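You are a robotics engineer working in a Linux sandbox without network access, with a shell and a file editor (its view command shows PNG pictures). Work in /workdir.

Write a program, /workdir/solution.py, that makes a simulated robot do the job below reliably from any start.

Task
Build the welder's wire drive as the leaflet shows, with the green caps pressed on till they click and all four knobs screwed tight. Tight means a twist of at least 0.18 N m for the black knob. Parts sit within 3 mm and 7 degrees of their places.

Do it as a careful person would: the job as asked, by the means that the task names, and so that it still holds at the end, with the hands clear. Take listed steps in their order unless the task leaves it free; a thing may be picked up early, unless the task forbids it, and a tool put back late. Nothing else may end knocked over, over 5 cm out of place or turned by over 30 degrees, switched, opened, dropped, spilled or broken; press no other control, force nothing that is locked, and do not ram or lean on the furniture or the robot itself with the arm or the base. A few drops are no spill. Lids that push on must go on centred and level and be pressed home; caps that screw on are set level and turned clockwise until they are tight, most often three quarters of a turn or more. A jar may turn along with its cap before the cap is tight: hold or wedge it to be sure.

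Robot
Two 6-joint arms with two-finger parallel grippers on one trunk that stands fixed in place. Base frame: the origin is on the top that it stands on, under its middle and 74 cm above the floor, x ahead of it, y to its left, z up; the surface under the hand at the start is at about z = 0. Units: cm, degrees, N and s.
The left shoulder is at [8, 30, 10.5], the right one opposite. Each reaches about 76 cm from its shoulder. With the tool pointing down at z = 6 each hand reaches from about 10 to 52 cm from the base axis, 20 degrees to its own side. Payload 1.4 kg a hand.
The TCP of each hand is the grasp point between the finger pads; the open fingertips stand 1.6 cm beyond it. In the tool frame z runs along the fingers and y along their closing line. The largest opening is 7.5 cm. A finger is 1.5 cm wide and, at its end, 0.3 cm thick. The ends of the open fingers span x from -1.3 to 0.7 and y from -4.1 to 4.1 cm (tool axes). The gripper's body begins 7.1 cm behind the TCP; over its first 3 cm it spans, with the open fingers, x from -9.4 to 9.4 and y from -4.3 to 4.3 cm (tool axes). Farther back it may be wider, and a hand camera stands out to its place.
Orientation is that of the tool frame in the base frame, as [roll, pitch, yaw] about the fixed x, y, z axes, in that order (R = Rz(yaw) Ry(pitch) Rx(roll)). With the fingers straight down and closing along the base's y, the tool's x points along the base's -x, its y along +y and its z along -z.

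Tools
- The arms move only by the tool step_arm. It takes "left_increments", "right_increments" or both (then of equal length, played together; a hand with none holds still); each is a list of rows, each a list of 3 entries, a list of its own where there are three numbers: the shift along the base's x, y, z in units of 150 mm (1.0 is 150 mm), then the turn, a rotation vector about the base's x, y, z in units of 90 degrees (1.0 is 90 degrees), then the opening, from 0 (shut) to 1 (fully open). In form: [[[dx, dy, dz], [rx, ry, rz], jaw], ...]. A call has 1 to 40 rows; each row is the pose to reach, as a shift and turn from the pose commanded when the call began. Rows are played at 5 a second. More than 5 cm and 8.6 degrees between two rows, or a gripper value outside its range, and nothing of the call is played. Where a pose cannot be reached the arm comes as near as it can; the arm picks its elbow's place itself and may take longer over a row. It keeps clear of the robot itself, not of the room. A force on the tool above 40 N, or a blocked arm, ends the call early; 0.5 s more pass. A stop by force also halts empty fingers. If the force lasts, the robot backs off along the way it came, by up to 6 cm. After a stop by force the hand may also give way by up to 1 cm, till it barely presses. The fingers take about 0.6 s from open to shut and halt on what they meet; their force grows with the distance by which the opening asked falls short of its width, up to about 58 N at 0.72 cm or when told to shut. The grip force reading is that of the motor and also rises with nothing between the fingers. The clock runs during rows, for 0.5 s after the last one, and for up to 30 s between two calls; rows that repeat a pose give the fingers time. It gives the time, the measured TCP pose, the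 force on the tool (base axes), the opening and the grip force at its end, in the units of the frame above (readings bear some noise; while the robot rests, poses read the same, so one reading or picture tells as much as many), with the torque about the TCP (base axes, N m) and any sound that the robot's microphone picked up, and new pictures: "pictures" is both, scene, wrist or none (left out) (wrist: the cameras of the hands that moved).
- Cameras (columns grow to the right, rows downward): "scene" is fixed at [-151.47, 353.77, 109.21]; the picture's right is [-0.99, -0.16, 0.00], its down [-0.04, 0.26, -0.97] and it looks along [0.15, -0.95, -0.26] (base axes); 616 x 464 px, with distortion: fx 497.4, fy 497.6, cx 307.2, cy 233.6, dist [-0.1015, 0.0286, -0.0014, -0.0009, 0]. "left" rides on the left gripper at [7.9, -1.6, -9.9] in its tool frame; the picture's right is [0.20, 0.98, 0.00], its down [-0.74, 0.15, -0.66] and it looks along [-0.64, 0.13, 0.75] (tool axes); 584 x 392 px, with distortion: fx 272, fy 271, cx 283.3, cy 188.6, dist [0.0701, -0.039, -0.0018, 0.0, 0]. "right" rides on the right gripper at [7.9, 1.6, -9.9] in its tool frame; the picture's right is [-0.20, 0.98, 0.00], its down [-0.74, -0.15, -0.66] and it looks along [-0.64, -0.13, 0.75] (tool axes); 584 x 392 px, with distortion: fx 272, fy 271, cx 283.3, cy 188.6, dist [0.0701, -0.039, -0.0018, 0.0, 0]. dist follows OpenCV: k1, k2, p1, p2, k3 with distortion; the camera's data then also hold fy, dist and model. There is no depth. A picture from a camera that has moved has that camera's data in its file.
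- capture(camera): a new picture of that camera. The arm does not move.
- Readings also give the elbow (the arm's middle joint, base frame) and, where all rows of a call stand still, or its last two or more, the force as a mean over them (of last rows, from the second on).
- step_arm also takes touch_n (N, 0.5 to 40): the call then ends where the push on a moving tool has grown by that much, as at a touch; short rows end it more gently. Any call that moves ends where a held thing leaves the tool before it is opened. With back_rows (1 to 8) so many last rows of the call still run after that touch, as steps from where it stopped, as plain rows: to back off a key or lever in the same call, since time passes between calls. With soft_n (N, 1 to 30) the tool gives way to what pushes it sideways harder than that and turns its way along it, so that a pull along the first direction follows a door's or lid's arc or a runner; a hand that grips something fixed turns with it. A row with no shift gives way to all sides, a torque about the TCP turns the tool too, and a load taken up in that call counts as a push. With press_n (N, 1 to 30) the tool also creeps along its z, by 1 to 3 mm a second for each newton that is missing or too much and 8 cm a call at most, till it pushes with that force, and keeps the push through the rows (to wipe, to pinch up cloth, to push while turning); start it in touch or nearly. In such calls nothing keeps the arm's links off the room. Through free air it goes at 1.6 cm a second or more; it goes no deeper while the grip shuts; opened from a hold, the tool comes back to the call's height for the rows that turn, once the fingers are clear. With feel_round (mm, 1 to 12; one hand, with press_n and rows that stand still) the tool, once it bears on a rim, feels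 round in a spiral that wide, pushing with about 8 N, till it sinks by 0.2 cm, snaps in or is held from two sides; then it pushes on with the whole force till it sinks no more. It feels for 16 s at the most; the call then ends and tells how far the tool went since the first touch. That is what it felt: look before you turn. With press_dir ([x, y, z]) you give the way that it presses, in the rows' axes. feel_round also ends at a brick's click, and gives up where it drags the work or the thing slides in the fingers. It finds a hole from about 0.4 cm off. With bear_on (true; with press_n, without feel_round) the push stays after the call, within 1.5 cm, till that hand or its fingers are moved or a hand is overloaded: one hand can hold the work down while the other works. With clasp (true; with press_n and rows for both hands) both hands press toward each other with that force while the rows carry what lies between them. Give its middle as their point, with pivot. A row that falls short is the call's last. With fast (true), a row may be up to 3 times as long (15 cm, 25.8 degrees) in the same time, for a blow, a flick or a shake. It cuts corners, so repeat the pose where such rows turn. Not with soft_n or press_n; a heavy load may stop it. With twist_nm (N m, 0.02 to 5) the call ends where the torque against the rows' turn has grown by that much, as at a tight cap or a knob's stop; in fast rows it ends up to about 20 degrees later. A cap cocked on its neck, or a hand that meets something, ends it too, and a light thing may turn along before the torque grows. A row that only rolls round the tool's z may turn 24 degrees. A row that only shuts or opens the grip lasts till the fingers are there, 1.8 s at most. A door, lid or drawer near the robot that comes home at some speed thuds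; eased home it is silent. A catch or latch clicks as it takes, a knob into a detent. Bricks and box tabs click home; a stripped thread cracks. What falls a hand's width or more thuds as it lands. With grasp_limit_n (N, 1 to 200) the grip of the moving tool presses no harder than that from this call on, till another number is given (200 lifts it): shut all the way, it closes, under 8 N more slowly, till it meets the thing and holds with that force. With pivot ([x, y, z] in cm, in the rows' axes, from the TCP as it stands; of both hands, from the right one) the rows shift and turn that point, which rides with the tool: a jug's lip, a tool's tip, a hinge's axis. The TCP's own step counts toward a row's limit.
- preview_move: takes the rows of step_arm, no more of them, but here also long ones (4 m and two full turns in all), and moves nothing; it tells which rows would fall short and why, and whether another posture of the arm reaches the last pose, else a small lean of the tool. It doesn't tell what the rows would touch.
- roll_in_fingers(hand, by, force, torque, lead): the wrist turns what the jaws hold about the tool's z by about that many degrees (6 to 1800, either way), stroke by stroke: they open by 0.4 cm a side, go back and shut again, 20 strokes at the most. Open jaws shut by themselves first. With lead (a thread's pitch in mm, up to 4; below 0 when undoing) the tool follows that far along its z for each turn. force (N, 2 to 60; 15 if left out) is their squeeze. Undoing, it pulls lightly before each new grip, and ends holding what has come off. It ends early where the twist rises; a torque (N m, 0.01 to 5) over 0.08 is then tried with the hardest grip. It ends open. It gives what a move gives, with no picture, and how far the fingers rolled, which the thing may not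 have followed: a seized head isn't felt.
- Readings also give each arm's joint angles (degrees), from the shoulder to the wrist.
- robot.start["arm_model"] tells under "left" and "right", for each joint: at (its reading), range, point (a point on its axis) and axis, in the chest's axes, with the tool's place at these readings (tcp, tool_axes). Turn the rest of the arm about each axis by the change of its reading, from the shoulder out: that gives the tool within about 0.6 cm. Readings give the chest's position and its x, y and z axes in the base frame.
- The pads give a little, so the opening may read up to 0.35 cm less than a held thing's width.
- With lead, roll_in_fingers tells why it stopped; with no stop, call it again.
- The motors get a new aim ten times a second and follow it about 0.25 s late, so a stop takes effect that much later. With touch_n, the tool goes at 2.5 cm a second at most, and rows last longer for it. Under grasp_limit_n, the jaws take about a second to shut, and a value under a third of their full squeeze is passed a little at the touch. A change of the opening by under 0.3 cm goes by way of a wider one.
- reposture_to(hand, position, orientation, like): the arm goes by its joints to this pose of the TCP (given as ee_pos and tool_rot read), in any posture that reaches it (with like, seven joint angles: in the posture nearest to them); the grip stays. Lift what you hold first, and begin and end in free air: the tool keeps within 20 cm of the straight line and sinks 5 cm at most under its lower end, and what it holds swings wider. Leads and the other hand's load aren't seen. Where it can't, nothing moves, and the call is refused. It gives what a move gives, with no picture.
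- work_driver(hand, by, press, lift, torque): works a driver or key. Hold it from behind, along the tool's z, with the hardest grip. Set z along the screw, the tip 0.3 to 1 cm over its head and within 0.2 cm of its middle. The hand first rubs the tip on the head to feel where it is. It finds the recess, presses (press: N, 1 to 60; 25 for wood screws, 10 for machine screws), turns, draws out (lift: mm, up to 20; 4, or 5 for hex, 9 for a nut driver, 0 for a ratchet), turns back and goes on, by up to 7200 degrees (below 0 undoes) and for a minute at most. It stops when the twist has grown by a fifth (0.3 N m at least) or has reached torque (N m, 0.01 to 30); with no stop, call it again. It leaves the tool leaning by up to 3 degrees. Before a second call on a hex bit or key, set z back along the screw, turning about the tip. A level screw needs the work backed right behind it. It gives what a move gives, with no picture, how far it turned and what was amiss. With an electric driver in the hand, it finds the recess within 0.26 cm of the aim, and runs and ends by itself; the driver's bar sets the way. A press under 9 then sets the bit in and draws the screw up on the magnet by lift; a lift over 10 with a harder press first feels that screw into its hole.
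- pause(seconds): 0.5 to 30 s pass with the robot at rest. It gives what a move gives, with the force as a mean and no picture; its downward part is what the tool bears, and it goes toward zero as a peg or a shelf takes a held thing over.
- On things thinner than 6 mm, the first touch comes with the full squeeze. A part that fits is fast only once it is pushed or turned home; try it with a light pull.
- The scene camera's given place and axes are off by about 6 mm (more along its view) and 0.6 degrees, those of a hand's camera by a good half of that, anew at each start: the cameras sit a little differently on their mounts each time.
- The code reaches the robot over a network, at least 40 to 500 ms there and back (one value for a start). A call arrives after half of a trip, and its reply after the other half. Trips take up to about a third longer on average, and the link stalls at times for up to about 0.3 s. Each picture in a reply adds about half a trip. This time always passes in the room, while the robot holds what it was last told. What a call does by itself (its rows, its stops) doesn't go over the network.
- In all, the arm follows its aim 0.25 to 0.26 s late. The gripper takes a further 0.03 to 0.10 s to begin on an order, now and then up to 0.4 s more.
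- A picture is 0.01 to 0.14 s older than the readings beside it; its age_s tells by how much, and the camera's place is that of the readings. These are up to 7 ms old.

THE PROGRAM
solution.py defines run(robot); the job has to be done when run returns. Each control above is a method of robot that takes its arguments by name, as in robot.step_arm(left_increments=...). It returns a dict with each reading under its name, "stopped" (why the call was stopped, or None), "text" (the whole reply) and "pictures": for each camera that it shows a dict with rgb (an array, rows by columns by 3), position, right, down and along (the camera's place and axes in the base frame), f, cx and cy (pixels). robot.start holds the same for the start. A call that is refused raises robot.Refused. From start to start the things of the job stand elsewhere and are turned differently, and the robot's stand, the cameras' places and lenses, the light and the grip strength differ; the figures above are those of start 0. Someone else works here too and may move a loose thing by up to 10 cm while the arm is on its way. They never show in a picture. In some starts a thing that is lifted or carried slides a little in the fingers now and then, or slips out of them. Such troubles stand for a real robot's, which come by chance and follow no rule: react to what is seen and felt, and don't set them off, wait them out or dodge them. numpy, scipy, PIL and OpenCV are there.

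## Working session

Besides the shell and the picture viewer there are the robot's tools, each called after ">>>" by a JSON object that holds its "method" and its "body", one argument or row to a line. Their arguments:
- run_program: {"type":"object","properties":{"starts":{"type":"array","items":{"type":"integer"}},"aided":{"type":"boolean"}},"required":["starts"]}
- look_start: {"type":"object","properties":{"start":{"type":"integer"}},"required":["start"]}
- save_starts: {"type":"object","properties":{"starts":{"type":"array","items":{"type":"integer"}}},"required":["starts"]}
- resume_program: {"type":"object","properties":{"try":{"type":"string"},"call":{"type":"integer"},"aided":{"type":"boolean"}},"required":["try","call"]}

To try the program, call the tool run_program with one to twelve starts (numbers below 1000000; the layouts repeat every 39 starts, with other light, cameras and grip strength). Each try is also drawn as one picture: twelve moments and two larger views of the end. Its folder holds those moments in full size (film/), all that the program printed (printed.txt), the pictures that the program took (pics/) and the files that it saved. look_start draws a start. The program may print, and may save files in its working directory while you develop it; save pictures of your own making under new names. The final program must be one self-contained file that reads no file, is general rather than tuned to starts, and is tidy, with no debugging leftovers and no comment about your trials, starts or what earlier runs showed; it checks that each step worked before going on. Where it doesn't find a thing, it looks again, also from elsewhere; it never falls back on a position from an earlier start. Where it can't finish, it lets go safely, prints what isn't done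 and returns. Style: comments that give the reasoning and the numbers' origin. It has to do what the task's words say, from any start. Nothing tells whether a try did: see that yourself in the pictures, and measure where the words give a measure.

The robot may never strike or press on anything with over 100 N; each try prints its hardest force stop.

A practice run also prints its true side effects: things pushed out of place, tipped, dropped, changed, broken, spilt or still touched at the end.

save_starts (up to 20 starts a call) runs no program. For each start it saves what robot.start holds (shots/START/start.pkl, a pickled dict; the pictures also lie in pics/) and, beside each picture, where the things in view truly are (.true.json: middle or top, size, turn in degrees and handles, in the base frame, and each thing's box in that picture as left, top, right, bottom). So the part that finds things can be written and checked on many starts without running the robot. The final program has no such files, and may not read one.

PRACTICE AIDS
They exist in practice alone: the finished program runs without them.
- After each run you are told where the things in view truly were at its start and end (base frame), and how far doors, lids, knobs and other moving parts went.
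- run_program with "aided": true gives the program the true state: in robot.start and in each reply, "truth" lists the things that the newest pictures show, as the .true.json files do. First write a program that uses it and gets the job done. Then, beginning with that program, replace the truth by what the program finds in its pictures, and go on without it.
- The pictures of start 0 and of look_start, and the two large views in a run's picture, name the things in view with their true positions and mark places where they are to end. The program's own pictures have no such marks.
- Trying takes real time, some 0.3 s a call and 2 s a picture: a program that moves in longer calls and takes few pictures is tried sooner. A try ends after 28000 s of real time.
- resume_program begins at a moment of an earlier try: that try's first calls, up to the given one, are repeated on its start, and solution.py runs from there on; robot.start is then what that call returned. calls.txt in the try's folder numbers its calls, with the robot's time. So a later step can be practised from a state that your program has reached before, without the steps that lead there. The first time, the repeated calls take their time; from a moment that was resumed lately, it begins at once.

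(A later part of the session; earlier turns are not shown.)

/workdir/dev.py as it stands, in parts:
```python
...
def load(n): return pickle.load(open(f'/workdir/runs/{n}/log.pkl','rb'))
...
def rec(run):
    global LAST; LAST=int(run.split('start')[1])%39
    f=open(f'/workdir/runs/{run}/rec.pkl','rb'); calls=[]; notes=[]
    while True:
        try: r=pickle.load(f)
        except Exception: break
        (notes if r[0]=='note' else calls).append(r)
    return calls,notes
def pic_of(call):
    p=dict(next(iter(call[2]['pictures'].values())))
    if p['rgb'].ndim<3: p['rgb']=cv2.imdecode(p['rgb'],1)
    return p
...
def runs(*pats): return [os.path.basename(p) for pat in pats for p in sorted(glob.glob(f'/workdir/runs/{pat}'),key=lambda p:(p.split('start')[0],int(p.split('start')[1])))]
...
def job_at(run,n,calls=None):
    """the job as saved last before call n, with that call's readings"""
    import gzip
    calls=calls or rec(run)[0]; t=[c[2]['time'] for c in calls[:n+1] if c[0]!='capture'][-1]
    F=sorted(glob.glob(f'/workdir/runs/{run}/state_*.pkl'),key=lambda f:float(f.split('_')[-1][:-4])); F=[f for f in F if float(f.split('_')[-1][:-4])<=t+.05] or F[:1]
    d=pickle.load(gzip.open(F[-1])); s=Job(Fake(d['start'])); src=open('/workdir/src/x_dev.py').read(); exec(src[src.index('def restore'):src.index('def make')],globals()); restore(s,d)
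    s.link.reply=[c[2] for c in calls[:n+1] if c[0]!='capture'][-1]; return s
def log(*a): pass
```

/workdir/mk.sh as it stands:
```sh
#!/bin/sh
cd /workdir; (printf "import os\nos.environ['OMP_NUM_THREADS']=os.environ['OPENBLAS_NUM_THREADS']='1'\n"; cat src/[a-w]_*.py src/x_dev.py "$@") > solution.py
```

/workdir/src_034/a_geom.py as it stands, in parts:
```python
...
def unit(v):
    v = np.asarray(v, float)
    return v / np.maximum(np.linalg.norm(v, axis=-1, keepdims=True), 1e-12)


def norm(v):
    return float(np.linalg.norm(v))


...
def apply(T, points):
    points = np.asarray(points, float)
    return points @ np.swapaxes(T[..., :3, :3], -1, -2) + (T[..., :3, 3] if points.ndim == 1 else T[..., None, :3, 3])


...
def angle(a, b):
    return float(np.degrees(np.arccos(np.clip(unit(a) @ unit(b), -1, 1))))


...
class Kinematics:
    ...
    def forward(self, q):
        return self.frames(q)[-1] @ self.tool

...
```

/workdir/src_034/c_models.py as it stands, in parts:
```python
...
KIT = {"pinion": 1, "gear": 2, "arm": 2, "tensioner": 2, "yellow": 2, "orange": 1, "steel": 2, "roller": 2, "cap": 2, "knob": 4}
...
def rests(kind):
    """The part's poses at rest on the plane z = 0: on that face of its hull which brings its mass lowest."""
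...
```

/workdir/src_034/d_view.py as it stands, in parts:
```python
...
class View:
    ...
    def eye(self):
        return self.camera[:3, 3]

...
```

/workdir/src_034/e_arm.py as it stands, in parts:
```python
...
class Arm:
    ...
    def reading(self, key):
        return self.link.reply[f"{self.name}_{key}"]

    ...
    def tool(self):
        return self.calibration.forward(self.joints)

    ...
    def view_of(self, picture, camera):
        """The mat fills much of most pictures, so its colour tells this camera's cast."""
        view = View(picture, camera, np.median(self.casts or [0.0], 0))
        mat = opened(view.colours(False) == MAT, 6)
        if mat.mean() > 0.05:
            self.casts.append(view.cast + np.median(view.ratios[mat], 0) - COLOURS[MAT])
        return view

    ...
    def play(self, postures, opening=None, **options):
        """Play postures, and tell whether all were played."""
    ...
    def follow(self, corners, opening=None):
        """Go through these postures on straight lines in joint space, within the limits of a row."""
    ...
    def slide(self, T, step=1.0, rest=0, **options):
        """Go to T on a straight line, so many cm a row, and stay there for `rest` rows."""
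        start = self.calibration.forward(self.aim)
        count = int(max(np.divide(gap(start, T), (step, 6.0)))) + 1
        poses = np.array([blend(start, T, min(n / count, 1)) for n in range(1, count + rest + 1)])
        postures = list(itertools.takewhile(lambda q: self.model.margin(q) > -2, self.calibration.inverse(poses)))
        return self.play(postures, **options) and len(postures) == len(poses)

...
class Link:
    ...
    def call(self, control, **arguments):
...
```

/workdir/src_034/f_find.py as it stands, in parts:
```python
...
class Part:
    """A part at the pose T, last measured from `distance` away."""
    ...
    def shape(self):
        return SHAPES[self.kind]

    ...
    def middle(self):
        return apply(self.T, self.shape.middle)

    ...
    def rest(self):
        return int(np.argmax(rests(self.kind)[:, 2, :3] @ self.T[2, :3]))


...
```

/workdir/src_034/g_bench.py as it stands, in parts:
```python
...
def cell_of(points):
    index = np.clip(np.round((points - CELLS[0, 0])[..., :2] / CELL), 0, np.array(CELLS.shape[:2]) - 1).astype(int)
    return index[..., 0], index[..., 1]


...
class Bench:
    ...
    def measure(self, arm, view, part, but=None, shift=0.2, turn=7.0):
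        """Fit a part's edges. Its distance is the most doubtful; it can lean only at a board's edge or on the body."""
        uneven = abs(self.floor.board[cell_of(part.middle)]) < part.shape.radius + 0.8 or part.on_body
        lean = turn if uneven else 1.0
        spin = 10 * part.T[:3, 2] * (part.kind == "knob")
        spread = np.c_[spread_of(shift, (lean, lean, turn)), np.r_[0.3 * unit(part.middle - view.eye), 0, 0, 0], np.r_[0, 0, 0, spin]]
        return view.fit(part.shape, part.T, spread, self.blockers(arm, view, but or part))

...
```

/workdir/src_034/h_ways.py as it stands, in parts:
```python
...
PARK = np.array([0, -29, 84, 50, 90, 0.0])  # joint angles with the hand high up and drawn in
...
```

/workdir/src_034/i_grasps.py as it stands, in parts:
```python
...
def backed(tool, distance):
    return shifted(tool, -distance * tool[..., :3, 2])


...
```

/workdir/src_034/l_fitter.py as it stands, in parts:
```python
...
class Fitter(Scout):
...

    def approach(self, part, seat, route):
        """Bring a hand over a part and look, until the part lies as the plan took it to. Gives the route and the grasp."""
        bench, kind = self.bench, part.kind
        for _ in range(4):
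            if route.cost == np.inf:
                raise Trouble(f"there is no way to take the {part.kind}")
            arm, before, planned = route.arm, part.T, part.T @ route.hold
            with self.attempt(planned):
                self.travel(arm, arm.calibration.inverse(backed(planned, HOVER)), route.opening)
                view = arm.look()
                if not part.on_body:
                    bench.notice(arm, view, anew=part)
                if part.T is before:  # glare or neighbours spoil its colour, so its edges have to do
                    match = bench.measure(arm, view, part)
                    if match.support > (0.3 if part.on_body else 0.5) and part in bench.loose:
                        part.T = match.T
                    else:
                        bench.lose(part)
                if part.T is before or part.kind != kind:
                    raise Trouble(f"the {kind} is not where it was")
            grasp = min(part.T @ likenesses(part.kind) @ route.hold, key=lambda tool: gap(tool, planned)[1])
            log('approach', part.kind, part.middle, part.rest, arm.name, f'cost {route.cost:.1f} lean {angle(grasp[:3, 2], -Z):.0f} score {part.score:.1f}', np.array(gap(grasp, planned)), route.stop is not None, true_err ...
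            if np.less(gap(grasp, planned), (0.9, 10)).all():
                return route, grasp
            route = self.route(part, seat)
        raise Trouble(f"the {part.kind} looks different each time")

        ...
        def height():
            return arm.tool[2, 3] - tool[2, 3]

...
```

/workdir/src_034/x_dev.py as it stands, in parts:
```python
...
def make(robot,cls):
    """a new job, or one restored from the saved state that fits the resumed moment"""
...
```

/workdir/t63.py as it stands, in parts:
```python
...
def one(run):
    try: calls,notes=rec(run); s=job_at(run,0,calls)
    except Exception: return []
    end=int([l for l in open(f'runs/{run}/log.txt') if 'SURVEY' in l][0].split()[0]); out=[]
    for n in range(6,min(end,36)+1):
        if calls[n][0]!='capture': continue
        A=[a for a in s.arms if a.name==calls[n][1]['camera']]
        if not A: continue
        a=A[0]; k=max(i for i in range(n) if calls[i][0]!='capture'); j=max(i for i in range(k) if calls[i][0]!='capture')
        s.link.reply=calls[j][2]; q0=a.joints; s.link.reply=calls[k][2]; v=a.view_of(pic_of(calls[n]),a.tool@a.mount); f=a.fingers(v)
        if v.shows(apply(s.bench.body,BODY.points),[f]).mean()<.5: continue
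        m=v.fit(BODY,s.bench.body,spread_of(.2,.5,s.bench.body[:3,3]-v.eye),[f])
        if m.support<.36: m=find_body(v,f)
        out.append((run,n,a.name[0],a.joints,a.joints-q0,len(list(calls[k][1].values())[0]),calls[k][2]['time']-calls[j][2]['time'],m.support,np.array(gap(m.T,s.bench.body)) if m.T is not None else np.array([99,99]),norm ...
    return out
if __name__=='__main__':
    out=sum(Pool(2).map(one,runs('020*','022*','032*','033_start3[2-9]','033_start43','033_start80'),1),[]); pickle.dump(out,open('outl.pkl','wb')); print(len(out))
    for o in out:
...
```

View /workdir/pics/m.png

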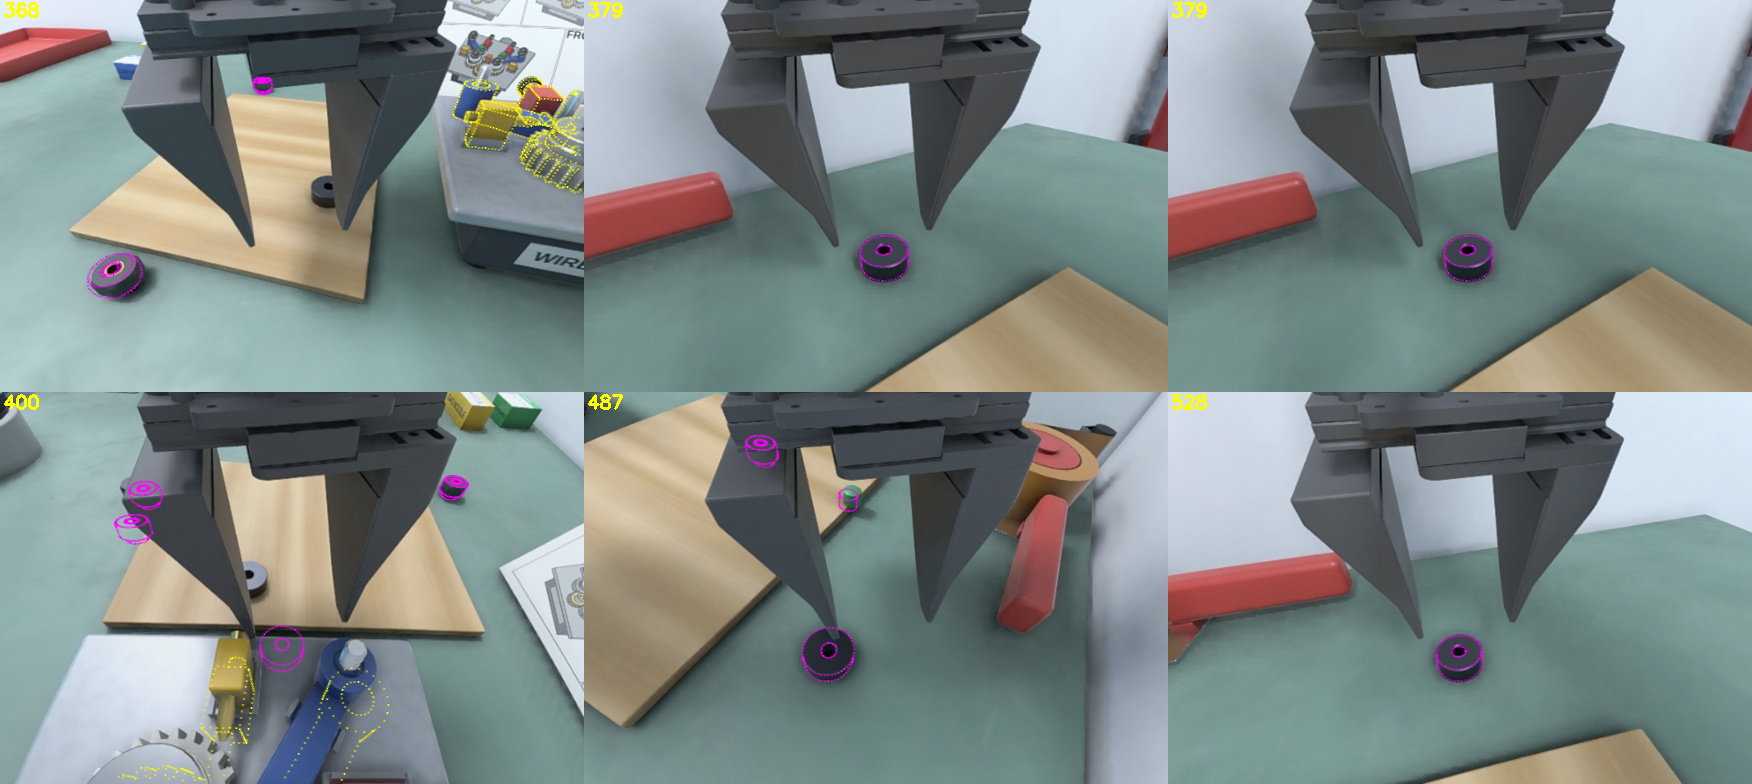

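```bash
cd /workdir && sed -n 80,140p dev.py; cat src/d_view.py | sed -n '/def fit/,$p'; cat > t68.py <<'E'
"""raw height of flat parts in approach pictures"""
from dev import *
from multiprocessing import Pool
cv2.setNumThreads(1)
def one(run):
    try: calls,notes=rec(run); s=job_at(run,5000,calls)
    except Exception as e: return []
    N={d['n']:d for _,t,d in notes if t=='notice'}; out=[]; b=s.bench
    for l in open(f'runs/{run}/log.txt'):
        w=l.split()
        if len(w)<5 or w[3]!='approach' or int(w[0]) not in N: continue
        n=int(w[0]); d=N[n]; m=np.array(l[l.index('[')+1:l.index(']')].split(),float)
        b.loose=[Part(*x) for x in d['loose']]; b.built=[Part(*x) for x in d['built']]; b.body=d['body']
        if not b.loose: continue
        part=min(b.loose,key=lambda p:norm(p.middle-m))
        if norm(part.middle-m)>.05 or abs(b.floor.board[cell_of(m)])<1.5: continue
        a=[a for a in b.arms if a.name==d['h']][0]; s.link.reply=calls[max(i for i in range(n) if calls[i][0]!='capture')][2]
        v=a.view_of(pic_of(calls[n]),d['camera']); rest=rests(part.kind)[part.rest]
        for _ in range(2): M=b.measure(a,v,part); part.T=M.T
        up=part.T[:3,:3]@rest[2,:3]
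        if angle(up,Z)>6: continue
        above=part.middle[2]-apply(rest,part.shape.middle)[2]-b.floor.height(m); ray=unit(part.middle-v.eye)
        out.append((run,n,a.name,part.kind,norm((m-a.base)[:2]),above,-ray[2],norm(part.middle-v.eye),a.joints,M.support,M.information,ray))
    return out
if __name__=='__main__':
    out=sum(Pool(2).map(one,runs('032*','033_start3[2-9]','033_start43','033_start80','034*'),1),[]); pickle.dump(out,open('above.pkl','wb')); print(len(out))
E
time python t68.py
```

```text
def crop(v,pic,point,cm,items=(),size=200,text=None):
    c=v.project(point); R=max(int(cm*v.scale(point)),8); c=np.clip(np.round(c),R-290,np.array([584,392])+290-R)
    im=cv2.resize(draw(v,pic['rgb'],items,size/2/R,(*(c-R),*(c+R)),.75),(size,size))
    if text:
        for i,t in enumerate(text.split('\n')): cv2.putText(im,t,(2,12+13*i),0,.42,(0,0,0),3); cv2.putText(im,t,(2,12+13*i),0,.42,(0,255,255),1)
    return im
def job_at(run,n,calls=None):
    """the job as saved last before call n, with that call's readings"""
    import gzip
    calls=calls or rec(run)[0]; t=[c[2]['time'] for c in calls[:n+1] if c[0]!='capture'][-1]
    F=sorted(glob.glob(f'/workdir/runs/{run}/state_*.pkl'),key=lambda f:float(f.split('_')[-1][:-4])); F=[f for f in F if float(f.split('_')[-1][:-4])<=t+.05] or F[:1]
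    d=pickle.load(gzip.open(F[-1])); s=Job(Fake(d['start'])); src=open('/workdir/src/x_dev.py').read(); exec(src[src.index('def restore'):src.index('def make')],globals()); restore(s,d)
    s.link.reply=[c[2] for c in calls[:n+1] if c[0]!='capture'][-1]; return s
def log(*a): pass
    def fit(self, shape, T, spread, blockers=()):
        """Lay a shape's edges on the picture's, from the guess T with the doubts `spread`.

        The first round searches the whole range of doubt from many random starts; later rounds
        only polish. Each sample is drawn softly to the edges near it, so gaps and clutter do no harm.
        """
        about = apply(T, shape.middle)
        count = spread.shape[1]
        state = np.zeros(count)
        for first in (True, False, False):
            change = spread @ state
            points, pixels, normals, lengths = self.outline(shape, moved(T, change, about), blockers)
            if len(points) < 8:
                return Match(T)
            push = np.stack([np.sum((self.project(points + 0.01 * axis) - pixels) * normals, 1) * 100
                             for axis in (X, Y, Z)], 1)
            effect = np.hstack([push, np.radians(np.cross(points - about - change[:3], push))])
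            lever = effect @ spread
            reach = np.clip(2.5 * np.median(np.linalg.norm(lever, axis=1)) + 2, 3, 30) if first else 3
            offsets, strengths = self.crossings(pixels, normals, reach)
            weights = lengths / 5  # errors along an edge are alike over about five pixels

            def pull(steps, blur):
                misses = (offsets - (steps @ lever.T)[..., None]).astype(np.float32)
                return strengths * np.exp(-np.minimum(0.5 * (misses / np.float32(blur)) ** 2, 30))

            def merit(steps, blur):
                return np.log(0.15 + pull(steps, blur).max(2)) @ weights - 0.5 * np.sum((state + steps) ** 2, 1)

            steps, blur = np.zeros((1, count)), max(reach / 7, 1.0)
            if reach > 3:
                steps = np.vstack([steps, np.random.default_rng(0).normal(size=(int(30 * reach), count))])
                steps = steps[np.argsort(-merit(steps, blur))[:int(reach)]]
            for blur in np.geomspace(blur, 0.7, 9 if first else 4):
                shares = pull(steps, blur)
                shares *= (weights / (0.15 + shares.sum(2)))[..., None] / blur ** 2
                stiffness = (lever.T * shares.sum(2)[:, None]) @ lever + np.eye(count)
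                force = np.sum(shares * offsets, 2) @ lever - state
                steps = np.linalg.solve(stiffness, force[..., None])[..., 0]
            best = np.argmax(merit(steps, 0.8))
            state = state + steps[best]
        found = pull(steps[best][None], 1.0)[0].max(1)
        return Match(moved(T, spread @ state, about), (effect.T * shares[best].sum(1)) @ effect,
                     float(found @ lengths / lengths.sum()), float(lengths.sum()))
764
real	0m49.686s
user	1m27.294s
sys	0m6.021s
```

```bash
cd /workdir && cat > t69.py <<'E'
from dev import *
O=pickle.load(open('above.pkl','rb')); r=np.array([o[4] for o in O]); a=np.array([o[5] for o in O]); z=np.array([o[6] for o in O]); k=np.array([o[3] for o in O])
for lo,hi in ((0,20),(20,30),(30,38),(38,44),(44,48),(48,52),(52,58),(58,80)):
    m=(r>=lo)&(r<hi); print(lo,hi,m.sum(),f'mean {a[m].mean():.2f} sd {a[m].std():.2f} p95 {np.percentile(abs(a[m]),95):.2f} rayz {z[m].mean():.2f}')
for kind in KIT:
    m=(k==kind)&(r<40); print(kind,m.sum(),f'mean {a[m].mean():.2f} sd {a[m].std():.2f}')
from collections import defaultdict
G=defaultdict(list)
for o in O:
    if o[4]>50: G[o[0],o[2],o[3],round(o[4]/3)].append(o)
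for key,g in G.items(): print(key[:3],f'r {g[0][4]:.0f} q1 {g[0][8][0]:.0f}',' '.join(f'{o[5]:.2f}/{o[6]:.2f}' for o in g[:12]))
E
python t69.py
```

```text
0 20 105 mean 0.03 sd 0.15 p95 0.26 rayz 0.88
20 30 208 mean 0.03 sd 0.16 p95 0.32 rayz 0.83
30 38 152 mean 0.04 sd 0.16 p95 0.33 rayz 0.81
38 44 104 mean 0.02 sd 0.19 p95 0.40 rayz 0.77
44 48 53 mean 0.04 sd 0.18 p95 0.33 rayz 0.75
48 52 61 mean 0.18 sd 0.33 p95 0.78 rayz 0.75
52 58 41 mean 0.09 sd 0.47 p95 1.01 rayz 0.59
58 80 40 mean -0.28 sd 0.39 p95 0.69 rayz 0.34
pinion 19 mean 0.03 sd 0.17
gear 54 mean 0.07 sd 0.09
arm 52 mean -0.04 sd 0.13
tensioner 87 mean 0.08 sd 0.19
yellow 64 mean -0.03 sd 0.20
orange 31 mean 0.03 sd 0.14
steel 46 mean 0.01 sd 0.18
roller 40 mean 0.02 sd 0.09
cap 44 mean 0.07 sd 0.15
knob 70 mean 0.03 sd 0.09
('032_start16', 'right', 'cap') r 53 q1 53 -0.02/0.66
('032_start16', 'left', 'knob') r 56 q1 17 0.11/0.56
('032_start20', 'right', 'pinion') r 56 q1 41 -1.11/0.68 -1.01/0.57
('032_start20', 'right', 'orange') r 55 q1 -65 -0.28/0.55 -0.14/0.46
('032_start20', 'right', 'cap') r 56 q1 -32 -0.13/0.54
('032_start25', 'left', 'knob') r 53 q1 32 0.17/0.66
('032_start28', 'left', 'pinion') r 55 q1 18 0.45/0.63
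('032_start29', 'right', 'tensioner') r 54 q1 -55 0.12/0.56
('032_start29', 'right', 'orange') r 56 q1 -55 0.07/0.56
('032_start29', 'right', 'steel') r 58 q1 -52 0.13/0.58
('032_start29', 'right', 'roller') r 54 q1 19 -0.05/0.65 -0.07/0.66
('033_start32', 'right', 'tensioner') r 50 q1 39 0.02/0.74
('033_start33', 'right', 'steel') r 52 q1 44 0.31/0.76
('033_start33', 'right', 'knob') r 55 q1 -44 0.09/0.67
('033_start34', 'right', 'knob') r 51 q1 48 0.01/0.73
('033_start37', 'right', 'tensioner') r 60 q1 -23 0.30/0.44
('033_start38', 'right', 'gear') r 52 q1 65 -0.18/0.65
('033_start39', 'left', 'tensioner') r 52 q1 35 0.25/0.66 0.26/0.66
('033_start39', 'left', 'knob') r 51 q1 53 0.03/0.65
('033_start43', 'right', 'gear') r 50 q1 -62 0.33/0.74
('033_start43', 'right', 'yellow') r 54 q1 -55 0.24/0.66
('033_start43', 'right', 'orange') r 51 q1 -42 0.08/0.68
('033_start43', 'right', 'cap') r 54 q1 -43 0.13/0.66
('033_start80', 'right', 'tensioner') r 56 q1 -55 0.36/0.58
('033_start80', 'right', 'steel') r 57 q1 41 0.37/0.55
('033_start80', 'right', 'steel') r 61 q1 -40 0.39/0.45
('034_start120', 'left', 'yellow') r 51 q1 7 0.30/0.66
('034_start120', 'right', 'roller') r 52 q1 -29 0.12/0.66
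('034_start123', 'left', 'pinion') r 53 q1 -16 0.34/0.68
('034_start123', 'right', 'orange') r 53 q1 35 -1.66/0.76
('034_start123', 'right', 'roller') r 51 q1 3 0.12/0.66
('034_start124', 'left', 'yellow') r 52 q1 32 -0.03/0.68
('034_start128', 'right', 'roller') r 52 q1 -67 0.78/0.74 0.64/0.64 0.60/0.64 0.71/0.96 0.93/0.93 0.76/0.97 0.59/0.44 0.61/0.66 0.73/0.73 -0.68/0.62 0.56/0.91 0.83/0.73
('034_start130', 'left', 'orange') r 52 q1 36 0.17/0.65
('034_start130', 'right', 'steel') r 52 q1 10 0.15/0.66
('034_start132', 'right', 'knob') r 50 q1 68 0.05/0.75
('034_start140', 'right', 'arm') r 65 q1 -45 -0.51/0.23 -0.70/0.37 -0.57/0.23 -0.68/0.34 -0.56/0.29 -0.67/0.39 -0.43/0.23 -0.63/0.26 -0.57/0.31 -0.69/0.34 -0.61/0.25 -0.67/0.39
('034_start140', 'right', 'arm') r 64 q1 -42 -0.70/0.32
('034_start143', 'left', 'steel') r 50 q1 14 0.21/0.63
('034_start143', 'right', 'knob') r 52 q1 45 -0.12/0.64
('034_start146', 'right', 'tensioner') r 54 q1 -55 0.11/0.56
('034_start146', 'right', 'orange') r 56 q1 -55 0.07/0.56
('034_start146', 'right', 'steel') r 58 q1 -52 0.11/0.59
('034_start146', 'right', 'roller') r 54 q1 20 0.00/0.66 -0.04/0.66
('034_start146', 'right', 'cap') r 68 q1 -52 0.09/0.37 0.20/0.36 0.17/0.35 0.11/0.39 0.20/0.34 0.13/0.36 0.18/0.37 0.19/0.37 0.13/0.34 0.14/0.36 0.17/0.32 0.19/0.37
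('034_start146', 'right', 'knob') r 61 q1 -70 0.01/0.45
('034_start147', 'right', 'arm') r 52 q1 41 0.31/0.59
('034_start147', 'right', 'yellow') r 57 q1 38 0.52/0.45 0.55/0.57 0.02/0.20 0.09/0.34 0.27/0.35 0.52/0.41 0.60/0.39
```

```bash
cd /workdir && cat > src/x_far.py <<'E'
LIMIT,TROUBLES=3000,16
def run(robot):
    s=make(robot,Job); a=s.bench.arms[0]
    a.follow([a.aim - 20 * np.eye(6)[1], PARK], 2.5)
    q=np.array([-42,58,33,38,90,0.]); a.follow([np.r_[-42,PARK[1:]],q+[0,-25,25,0,0,0],q])
    def show(tag): log(tag,(a.joints-a.aim)[1:4],np.array(a.reading('joint angles'))[[1,3,4]],a.tool[:3,3]-a.calibration.forward(a.aim)[:3,3])
    show('start')
    for n in range(4): a.play([a.aim]); show('still')
    for n in range(3): s.link.call('pause',seconds=0.5); show('pause')
    for j in 1,2:
      for rows in 1,5:
        for d in [.4]*4+[-.4]*6+[.4]*2:
            a.play(list(np.linspace(a.aim,a.aim+d*np.eye(6)[j],rows+1)[1:])+[a.aim+d*np.eye(6)[j]]); show(f'joint {j} rows {rows} {d}')
    T=a.calibration.forward(q)
    for step,rest in (1,1),(.3,1),(1,1),(.3,1):
        a.slide(backed(T,3)); a.slide(T,step,rest); show(f'slide {step}')
        for n in range(3): a.play([a.aim]); show('  still')
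E
./mk.sh src/x_far.py
```

```text
(no output)
```

>>> {"method": "run_program", "body": {
  "starts": [140],
  "aided": true
}}

```text
start 140: the program ran to its end; ended at 108 s after 77 calls; force stops 0; side effects: none; picture: runs/035_start140/film.png
truly, at the start (base frame, cm): red tensioner middle [32.0, -26.7, 1.9], turned 69.0 degrees; blue pressure arm middle [58.5, -72.1, 1.7], turned -123.0 degrees; black knob middle [48.2, -37.0, 0.9], turned -169.0 degrees; black knob middle [47.0, -25.8, 1.8], turned 174.0 degrees; black knob middle [47.8, -53.1, 0.9], turned -131.0 degrees; drive parts board middle [34.5, -20.0, 0.5], turned -90.0 degrees; orange spatter blanket middle [24.5, 28.9, 2.3], its own corners [[22.6, 30.0, 0.1], [19.7, 15.6, 2.7], [24.0, 27.9, 6.7], [31.9, 44.5, 0.6]], 24% lying open; wire drive body middle [33.5, -45.0, 4.9], turned -90.0 degrees; blanket weight middle [32.4, 48.5, 2.3], turned -90.0 degrees; leaflet middle [61.6, -43.1, 13.3], turned -89.0 degrees; contact tip box middle [53.5, 10.0, 1.4], turned -90.0 degrees; red blanket tray middle [58.0, 45.0, 1.5], turned -90.0 degrees; blanket weight middle [25.1, 49.3, 2.3], turned -90.0 degrees; blanket weight middle [17.9, 48.5, 2.3], turned -90.0 degrees; gas nozzle box middle [61.5, 10.0, 1.8], turned -90.0 degrees; weight rack middle [21.5, 57.5, 0.9], turned -90.0 degrees
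truly, at the end (base frame, cm): grooved steel roller middle [50.3, -80.9, 1.0], turned 66.0 degrees; blue pressure arm middle [60.6, -81.5, 1.7], turned -115.0 degrees; orange spatter blanket middle [24.5, 28.9, 2.3], its own corners [[22.6, 30.0, 0.1], [19.7, 15.6, 2.7], [24.0, 27.9, 6.7], [31.9, 44.5, 0.6]], 24% lying open; blanket weight middle [32.4, 48.5, 2.3], turned -90.0 degrees; drive parts board middle [34.5, -70.0, 0.5], turned -90.0 degrees; red tape gun middle [50.9, -95.0, 2.9], turned 0.0 degrees; contact tip box middle [53.5, 10.0, 1.4], turned -90.0 degrees; red blanket tray middle [58.0, 45.0, 1.5], turned -90.0 degrees; blanket weight middle [25.1, 49.3, 2.3], turned -90.0 degrees; leaflet middle [61.6, -43.1, 13.3], turned -89.0 degrees; blanket weight middle [17.9, 48.5, 2.3], turned -90.0 degrees; gas nozzle box middle [61.5, 10.0, 1.8], turned -90.0 degrees; weight rack middle [21.5, 57.5, 0.9], turned -90.0 degrees; wire drive body middle [33.5, -45.0, 4.9], turned -90.0 degrees; drive roller box middle [69.5, 10.0, 1.6], turned -90.0 degrees
```

```bash
cd /workdir && cut -d' ' -f2,4- runs/035_start140/log.txt
```

```text
8s start [-0.22  1.12 -0.09] [57.7 34.3 37.8] [-0.12  0.22 -0.52]
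9s still [-0.33  1.21 -0.27] [57.7 34.2 37.8] [-0.1   0.19 -0.41]
10s still [-0.28  1.09 -0.2 ] [57.7 34.1 37.8] [-0.1   0.18 -0.4 ]
10s still [-0.21  0.9  -0.09] [57.7 34.1 37.8] [-0.09  0.18 -0.38]
11s still [-0.15  0.78 -0.01] [57.7 34.1 37.8] [-0.09  0.17 -0.37]
12s pause [-0.36  1.18 -0.32] [57.7 34.1 37.8] [-0.08  0.18 -0.35]
14s pause [-0.29  1.   -0.21] [57.7 34.  37.8] [-0.07  0.18 -0.33]
15s pause [-0.22  0.83 -0.1 ] [57.7 34.  37.8] [-0.07  0.17 -0.31]
16s joint 1 rows 1 0.4 [ 0.02 -1.07  0.45] [58.6 31.6 38.6] [ 0.12 -0.01  0.6 ]
17s joint 1 rows 1 0.4 [-0.03 -0.18  0.41] [58.8 32.7 38.5] [-0.04  0.09  0.04]
18s joint 1 rows 1 0.4 [-0.08 -0.21  0.2 ] [59.1 32.8 38.2] [0.03 0.05 0.18]
19s joint 1 rows 1 0.4 [ 0.04 -0.38  0.45] [59.5 33.  38.2] [-0.03  0.05  0.1 ]
20s joint 1 rows 1 -0.4 [ 0.08  0.37 -0.14] [59.4 33.1 38. ] [-0.01  0.05 -0.31]
21s joint 1 rows 1 -0.4 [ 0.45 -0.9   0.46] [59.1 32.4 38.2] [ 0.08 -0.01  0.01]
22s joint 1 rows 1 -0.4 [ 0.16 -0.1   0.05] [58.7 32.5 38.3] [ 0.04  0.03 -0.12]
23s joint 1 rows 1 -0.4 [ 1.4  -2.55  1.36] [59.3 30.8 39.1] [ 0.17 -0.03 -0.11]
24s joint 1 rows 1 -0.4 [ 0.74 -0.43  0.1 ] [58.3 32.8 38. ] [ 0.09 -0.02 -0.53]
25s joint 1 rows 1 -0.4 [ 0.67 -0.11  0.04] [58.1 32.5 38.3] [ 0.06  0.02 -0.67]
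26s joint 1 rows 1 0.4 [ 0.45 -1.19  0.64] [57.7 32.4 38.3] [ 0.07 -0.02  0.17]
27s joint 1 rows 1 0.4 [ 0.33 -0.94  0.51] [58.2 32.2 38.4] [0.08 0.02 0.16]
29s joint 1 rows 5 0.4 [-0.25 -0.03 -0.02] [58.2 32.9 38. ] [0.14 0.14 0.29]
31s joint 1 rows 5 0.4 [-0.27  0.26 -0.18] [58.6 33.2 37.8] [0.1  0.11 0.16]
32s joint 1 rows 5 0.4 [ 0.12 -0.98  0.57] [59.1 32.5 38.3] [ 0.03 -0.04  0.4 ]
34s joint 1 rows 5 0.4 [-0.23  0.68 -0.34] [59.2 33.9 37.5] [ 0.    0.08 -0.13]
36s joint 1 rows 5 -0.4 [ 0.18 -1.41  0.74] [59.4 31.6 38.7] [ 0.08 -0.05  0.59]
38s joint 1 rows 5 -0.4 [-0.18  0.98 -0.49] [58.7 33.7 37.7] [-0.05  0.05 -0.36]
40s joint 1 rows 5 -0.4 [ 0.51 -0.64  0.54] [58.8 32.7 38.3] [-0.03  0.   -0.26]
42s joint 1 rows 5 -0.4 [ 0.6  -1.45  0.76] [58.5 31.7 38.6] [-0.02 -0.15  0.16]
43s joint 1 rows 5 -0.4 [ 0.28 -0.51  0.33] [58.1 32.1 38.5] [ 0.   -0.02 -0.04]
45s joint 1 rows 5 -0.4 [ 0.41  0.49 -0.29] [57.6 33.4 37.8] [-0.01 -0.01 -0.71]
47s joint 1 rows 5 0.4 [ 0.35 -0.83  0.68] [57.9 32.3 38.6] [0.   0.04 0.01]
49s joint 1 rows 5 0.4 [-0.28  1.49 -0.8 ] [57.9 34.2 37.4] [-0.08  0.05 -0.52]
50s joint 2 rows 1 0.4 [ 0.39 -0.88  0.59] [58.5 32.3 38.7] [0.03 0.02 0.03]
51s joint 2 rows 1 0.4 [0.16 0.06 0.09] [58.4 33.4 38.3] [-0.01  0.05 -0.24]
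52s joint 2 rows 1 0.4 [ 0.05  0.16 -0.4 ] [58.2 34.  37.8] [ 0.08 -0.05 -0.06]
53s joint 2 rows 1 0.4 [ 0.06 -0.71  0.35] [58.2 33.6 38.5] [ 0.03 -0.05  0.33]
54s joint 2 rows 1 -0.4 [ 0.37 -0.   -0.16] [58.2 34.5 37.6] [ 0.06 -0.01 -0.36]
55s joint 2 rows 1 -0.4 [ 0.56 -1.78  0.82] [58.5 32.2 38.8] [ 0.12 -0.09  0.41]
56s joint 2 rows 1 -0.4 [ 0.52 -0.76  0.34] [58.4 32.9 38.2] [ 0.07 -0.02 -0.13]
57s joint 2 rows 1 -0.4 [ 0.55 -0.42 -0.03] [58.4 32.9 37.8] [ 0.1  -0.05 -0.3 ]
58s joint 2 rows 1 -0.4 [ 0.38 -0.32 -0.15] [58.4 32.3 37.9] [ 0.11 -0.07 -0.15]
59s joint 2 rows 1 -0.4 [ 0.28 -0.32  0.05] [58.5 31.5 38.2] [ 0.04 -0.04 -0.09]
60s joint 2 rows 1 0.4 [ 0.03 -0.21  0.19] [57.9 32.6 38. ] [0.02 0.04 0.06]
62s joint 2 rows 1 0.4 [-0.35  1.73 -1.08] [57.8 34.3 37.2] [-0.12 -0.04 -0.54]
64s joint 2 rows 5 0.4 [ 0.11 -0.35 -0.06] [58.  33.4 37.7] [ 0.04 -0.1   0.14]
65s joint 2 rows 5 0.4 [ 0.1   0.76 -0.55] [58.  34.8 37.3] [-0.01 -0.01 -0.49]
67s joint 2 rows 5 0.4 [0.49 0.01 0.2 ] [58.5 34.1 38.2] [-0.09  0.01 -0.6 ]
69s joint 2 rows 5 0.4 [-0.05  0.1  -0.24] [58.  34.5 37.8] [ 0.02 -0.06  0.05]
71s joint 2 rows 5 -0.4 [ 0.38 -0.43  0.26] [58.4 33.7 38.3] [ 0.04  0.02 -0.18]
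73s joint 2 rows 5 -0.4 [-0.48  1.53 -1.05] [57.7 35.1 37.1] [ 0.    0.04 -0.27]
74s joint 2 rows 5 -0.4 [ 0.14 -0.81  0.17] [58.  32.9 38. ] [ 0.07 -0.11  0.37]
76s joint 2 rows 5 -0.4 [ 0.15  0.07 -0.21] [58.4 32.6 38. ] [ 0.05 -0.02 -0.15]
78s joint 2 rows 5 -0.4 [ 0.2  -0.35  0.25] [58.3 32.  38.5] [ 0.01  0.01 -0.05]
80s joint 2 rows 5 -0.4 [-0.18  0.27 -0.18] [57.9 32.4 37.9] [0.05 0.07 0.06]
82s joint 2 rows 5 0.4 [-0.57  2.42 -1.35] [57.6 34.6 36.9] [-0.13  0.05 -0.72]
84s joint 2 rows 5 0.4 [ 0.21 -0.69  0.29] [58.2 32.4 38.2] [ 0.03 -0.06  0.18]
87s slide 1 [-0.98  1.35 -0.87] [57.1 34.3 37.1] [-0.06  0.01  0.36]
88s   still [-0.96  1.3  -0.83] [57.1 34.3 37.1] [-0.06  0.01  0.37]
88s   still [-0.96  1.3  -0.83] [57.1 34.3 37.1] [-0.06  0.01  0.37]
89s   still [-0.92  1.22 -0.79] [57.1 34.3 37.1] [-0.05  0.01  0.37]
93s slide 0.3 [-0.43  0.13 -0.29] [57.6 33.  37.8] [ 0.04 -0.03  0.47]
94s   still [-0.45  0.18 -0.33] [57.6 33.  37.8] [ 0.04 -0.03  0.46]
95s   still [-0.45  0.18 -0.33] [57.6 33.  37.8] [ 0.04 -0.03  0.46]
96s   still [-0.45  0.18 -0.33] [57.7 33.  37.8] [ 0.04 -0.03  0.46]
99s slide 1 [-0.53  0.72 -0.68] [57.6 33.4 37.5] [ 0.01 -0.05  0.27]
99s   still [-0.52  0.67 -0.65] [57.6 33.4 37.5] [ 0.01 -0.05  0.28]
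100s   still [-0.48  0.59 -0.61] [57.6 33.4 37.5] [ 0.01 -0.06  0.28]
101s   still [-0.47  0.54 -0.57] [57.6 33.4 37.5] [ 0.01 -0.06  0.29]
105s slide 0.3 [-0.68  0.76 -0.67] [57.5 33.5 37.4] [ 0.   -0.04  0.4 ]
106s   still [-0.67  0.71 -0.64] [57.5 33.5 37.4] [ 0.   -0.04  0.41]
107s   still [-0.67  0.71 -0.64] [57.5 33.5 37.4] [ 0.   -0.04  0.41]
108s   still [-0.58  0.54 -0.56] [57.5 33.5 37.4] [ 0.01 -0.05  0.41]
```

```bash
cd /workdir && awk '$1>=355 && $1<=372' runs/034_start130/log.txt | grep -v -E "STATE|search" | cut -c1-260; python see.py 034_start130 371 381 383 399 415 431; ls runs/034_start130 runs/034_start130/film | grep -v state
```

```text
356 867s c104 approach steel [49.63 18.01  0.79] 0 left cost 5.3 lean 21 score 12.2 [ 0.47 14.41] False 
358 874s c105 approach steel [49.78 17.49  1.2 ] 0 left cost 6.8 lean 22 score 15.8 [ 0.48 14.97] False 
360 878s c106 approach steel [49.87 17.61  1.2 ] 0 left cost 5.3 lean 10 score 15.5 [0.15 0.41] False 
364 884s c107   at grasp [ 0.01 -0.01 -0.05]
367 888s c107   hold w 3.55 sup 0.59 0.59 [ 0.04  0.03 -0.05] [-0.96  0.23 -2.96]
367 888s c107 fit_in cost 1.5 lean 15 [ 44.   4. 106.  53.  89.  -5.]
368 892s c107    >> stopped in row 10 (left hand): the held thing left the tool; the commanded pose is now the measured one | 
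368 892s c107 TROUBLE the left arm was stopped on its way: stopped in row 10 (left hand): the held thing left the tool; the commanded pose is now the measured one
369 893s c107 LOST steel [31.18  9.73 11.73]
372 902s c109 approach steel [ 57.7  -20.62   0.6 ] 0 right cost 6.5 lean 23 score 10.9 [0.3 2. ] False 
runs/034_start130:
calls.txt
film
film.png
log.txt
map.png
pics
printed.txt
rec.pkl
solution.py

runs/034_start130/film:
00_0s.png
01_69s.png
02_141s.png
03_203s.png
04_326s.png
05_501s.png
06_766s.png
07_996s.png
08_1232s.png
09_1445s.png
10_1784s.png
11_2200s.png
```

View /workdir/pics/m.png

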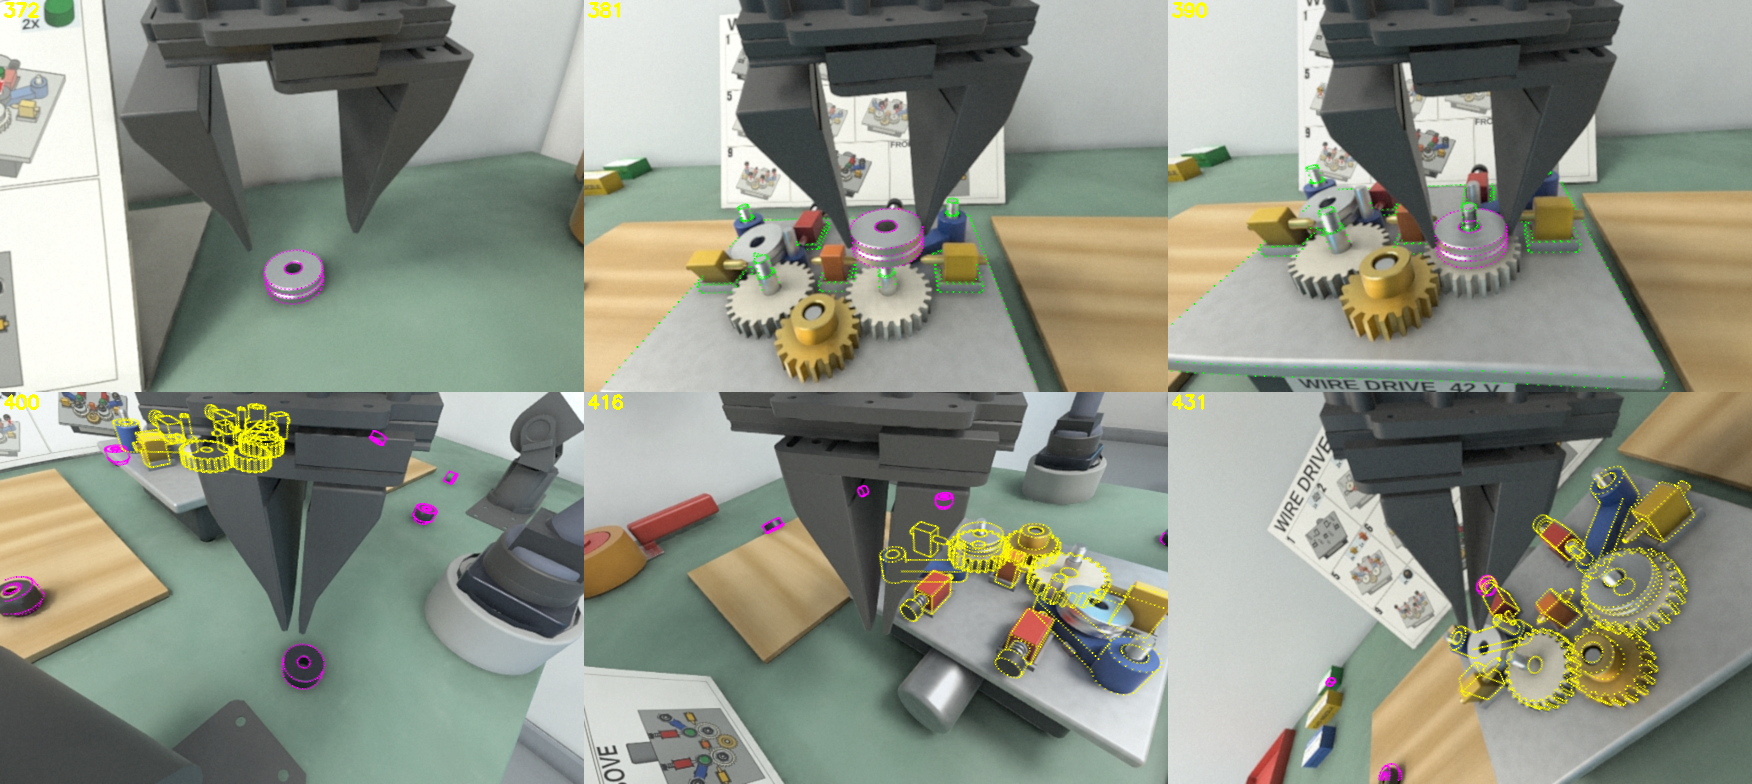

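```bash
cd /workdir && awk '$1>=850 && $1<=986' runs/034_start132/log.txt | grep -v -E "STATE|search|  body|twist" | cut -c1-170 | awk '/ rub /{c++; if(c%5!=1) next} {print}'; RAW=1 python see.py 034_start132 z 868-984
```

```text
853 2027s c141   at grasp [-0.03  0.07  0.05]
856 2031s c141   hold w 2.58 sup 0.33 0.41 [-0.01 -0.02 -0.03] [ 1.58 -0.26  4.25]
856 2031s c141 fit_in cost 2.7 lean 22 [51. 32. 65. 58. 85. -3.]
858 2036s c141   hold w 2.58 sup 0.28 0.37 [ 0.3  -0.04 -0.73] [ 0.59 12.37 -0.24]
858 2036s c141   part [-0.18  0.96  2.85] tilt 11.1 
862 2042s c141   above [-0.01  0.01  1.05]
863 2044s c141   down -0.15 [ 0.06 -0.12  0.89] [1.0, -0.8, 5.7]
864 2046s c141     rub 0.60 0.66 [0.66 0.11 0.06] [-0.8  -0.4  -0.02] [-0.3, 0.1, 1.1]
869 2056s c141     rub 0.61 -0.04 [-0.05 -0.01  0.06] [-1.62 -0.69 -0.47] [1.4, -1.3, 2.3]
874 2067s c142     rub 0.69 0.39 [-0.01  0.4   0.06] [-1.52 -1.43 -0.1 ] [0.0, 0.4, 0.2]
879 2079s c142     rub 0.69 0.35 [-0.25  0.29  0.05] [-1.27 -1.43 -0.18] [1.4, -1.0, 1.7]
880 2079s c142   hold w 2.58 sup 0.40 0.40 [-0.02  0.   -0.02] [-1.09  0.1  -1.5 ]
880 2079s c142   part [-0.11  0.11  0.94] tilt 2.7 
881 2082s c142   pull 0.93 [0.5, -0.4, -1.3]
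885 2087s c142   hold w 2.58 sup 0.39 0.40 [-0.   -0.02 -0.  ] [0.89 0.11 1.22]
885 2087s c142   part [-0.06 -0.1   1.85] tilt 0.1 
889 2093s c142   above [0.01 0.01 0.93]
890 2095s c142   down -0.40 [ 0.02 -0.03  0.87] [1.4, -0.2, 6.5]
895 2105s c142     rub 0.74 0.38 [ 0.02 -0.4   0.06] [-1.03 -1.27 -0.08] [-0.2, 1.9, -0.4]
900 2116s c142     rub 0.65 -0.00 [0.02 0.02 0.06] [-0.34 -0.37 -0.05] [-1.1, 2.1, 0.3]
905 2127s c142     rub 0.88 0.40 [ 0.4  -0.09  0.04] [-1.01 -0.49 -0.08] [-4.9, 4.2, -1.7]
907 2130s c142   hold w 2.58 sup 0.40 0.38 [-0.   -0.02  0.  ] [2.1  0.04 3.01]
907 2130s c143   part [-0.27  0.3   0.9 ] tilt 2.3 
908 2133s c143   pull 0.77 [-0.7, -0.2, -0.7]
912 2138s c143   hold w 2.58 sup 0.40 0.42 [ 0.01  0.01 -0.01] [0.16 0.12 0.24]
912 2138s c143   part [0.08 0.01 1.77] tilt 0.5 
915 2143s c143   above [0.   0.   0.95]
916 2144s c143   down -0.40 [0.03 0.01 0.87] [1.4, -1.3, 4.5]
920 2152s c143     rub 0.66 0.43 [0.02 0.44 0.05] [-1.14 -1.26 -0.17] [0.1, -0.7, 1.8]
925 2163s c143     rub 0.72 0.32 [-0.31  0.08  0.05] [-1.23 -1.17 -0.39] [2.4, -1.4, 1.2]
930 2174s c143     rub 0.80 0.20 [-0.17 -0.11  0.09] [-0.7  -1.69  0.15] [1.4, -0.5, 1.9]
933 2179s c143   hold w 2.58 sup 0.36 0.36 [ 0.03 -0.01  0.01] [-0.67  0.09 -0.92]
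933 2179s c143   part [-0.4   0.42  0.84] tilt 2.6 
934 2183s c143   pull 1.00 [-0.2, -1.3, -1.1]
937 2188s c143 TROUBLE the knob does not go in
940 2192s c144   hold w 2.58 sup 0.44 0.45 [-0.01  0.    0.01] [0.68 0.04 0.9 ]
943 2198s c144   set down [22.04 10.01  1.32] [0.01 0.   0.42] [0.6, -0.7, 2.6]
950 2222s c146 approach knob [22.59  9.8   1.89] 0 right cost 3.0 lean 15 score 1.7 [0.67 5.36] False 
955 2230s c146   at grasp [-0.04 -0.   -0.05]
958 2234s c146   hold w 2.58 sup 0.39 0.48 [-0.18  0.07 -0.25] [-0.06 12.15  1.52]
958 2234s c146 fit_in cost 2.0 lean 27 [ 37. -11. 118.  44.  80. -26.]
960 2238s c146   hold w 2.58 sup 0.46 0.45 [-0.01  0.02 -0.01] [ 0.58 -0.    1.16]
960 2238s c146   part [-0.35 -0.32  1.72] tilt 0.4 
966 2248s c146   above [0.06 0.15 1.02]
967 2249s c146   down -0.18 [ 0.5   0.6  -0.36] [-0.4, 0.0, 4.7]
968 2249s c146   hold w 2.56 sup 0.30 0.39 [0.18 0.05 0.08] [-1.85 25.22 -2.78]
968 2249s c146   part [ 0.45  0.18 -0.37] tilt 24.8 
969 2252s c147   pull 0.70 [0.1, 0.8, 0.5]
973 2257s c147   hold w 2.56 sup 0.50 0.52 [-0.02 -0.02  0.01] [-4.28 -0.03 -3.23]
973 2257s c147   part [-0.07 -0.33  1.59] tilt 25.5 
975 2262s c147   above [-0.02  0.05  0.97]
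976 2264s c147   down -0.40 [0.09 0.21 0.14] [0.4, 0.1, 1.8]
977 2264s c147   hold w 2.56 sup 0.50 0.43 [ 0.01  0.02 -0.  ] [-0.01  0.03  0.03]
977 2264s c147   part [ 0.07 -0.05  0.21] tilt 1.7 
982 2271s c147   RESULT knob sup 0.47 off 0.07 turn 8.7 
982 2271s c147 TROUBLE the knob does not sit right
984 2276s c148 TROUBLE the knob is not where it was
986 2286s c151 approach knob [ 51.41 -30.89   1.58] 1 right cost 12.0 lean 24 score 6.6 [ 0.43 15.89] True 
```

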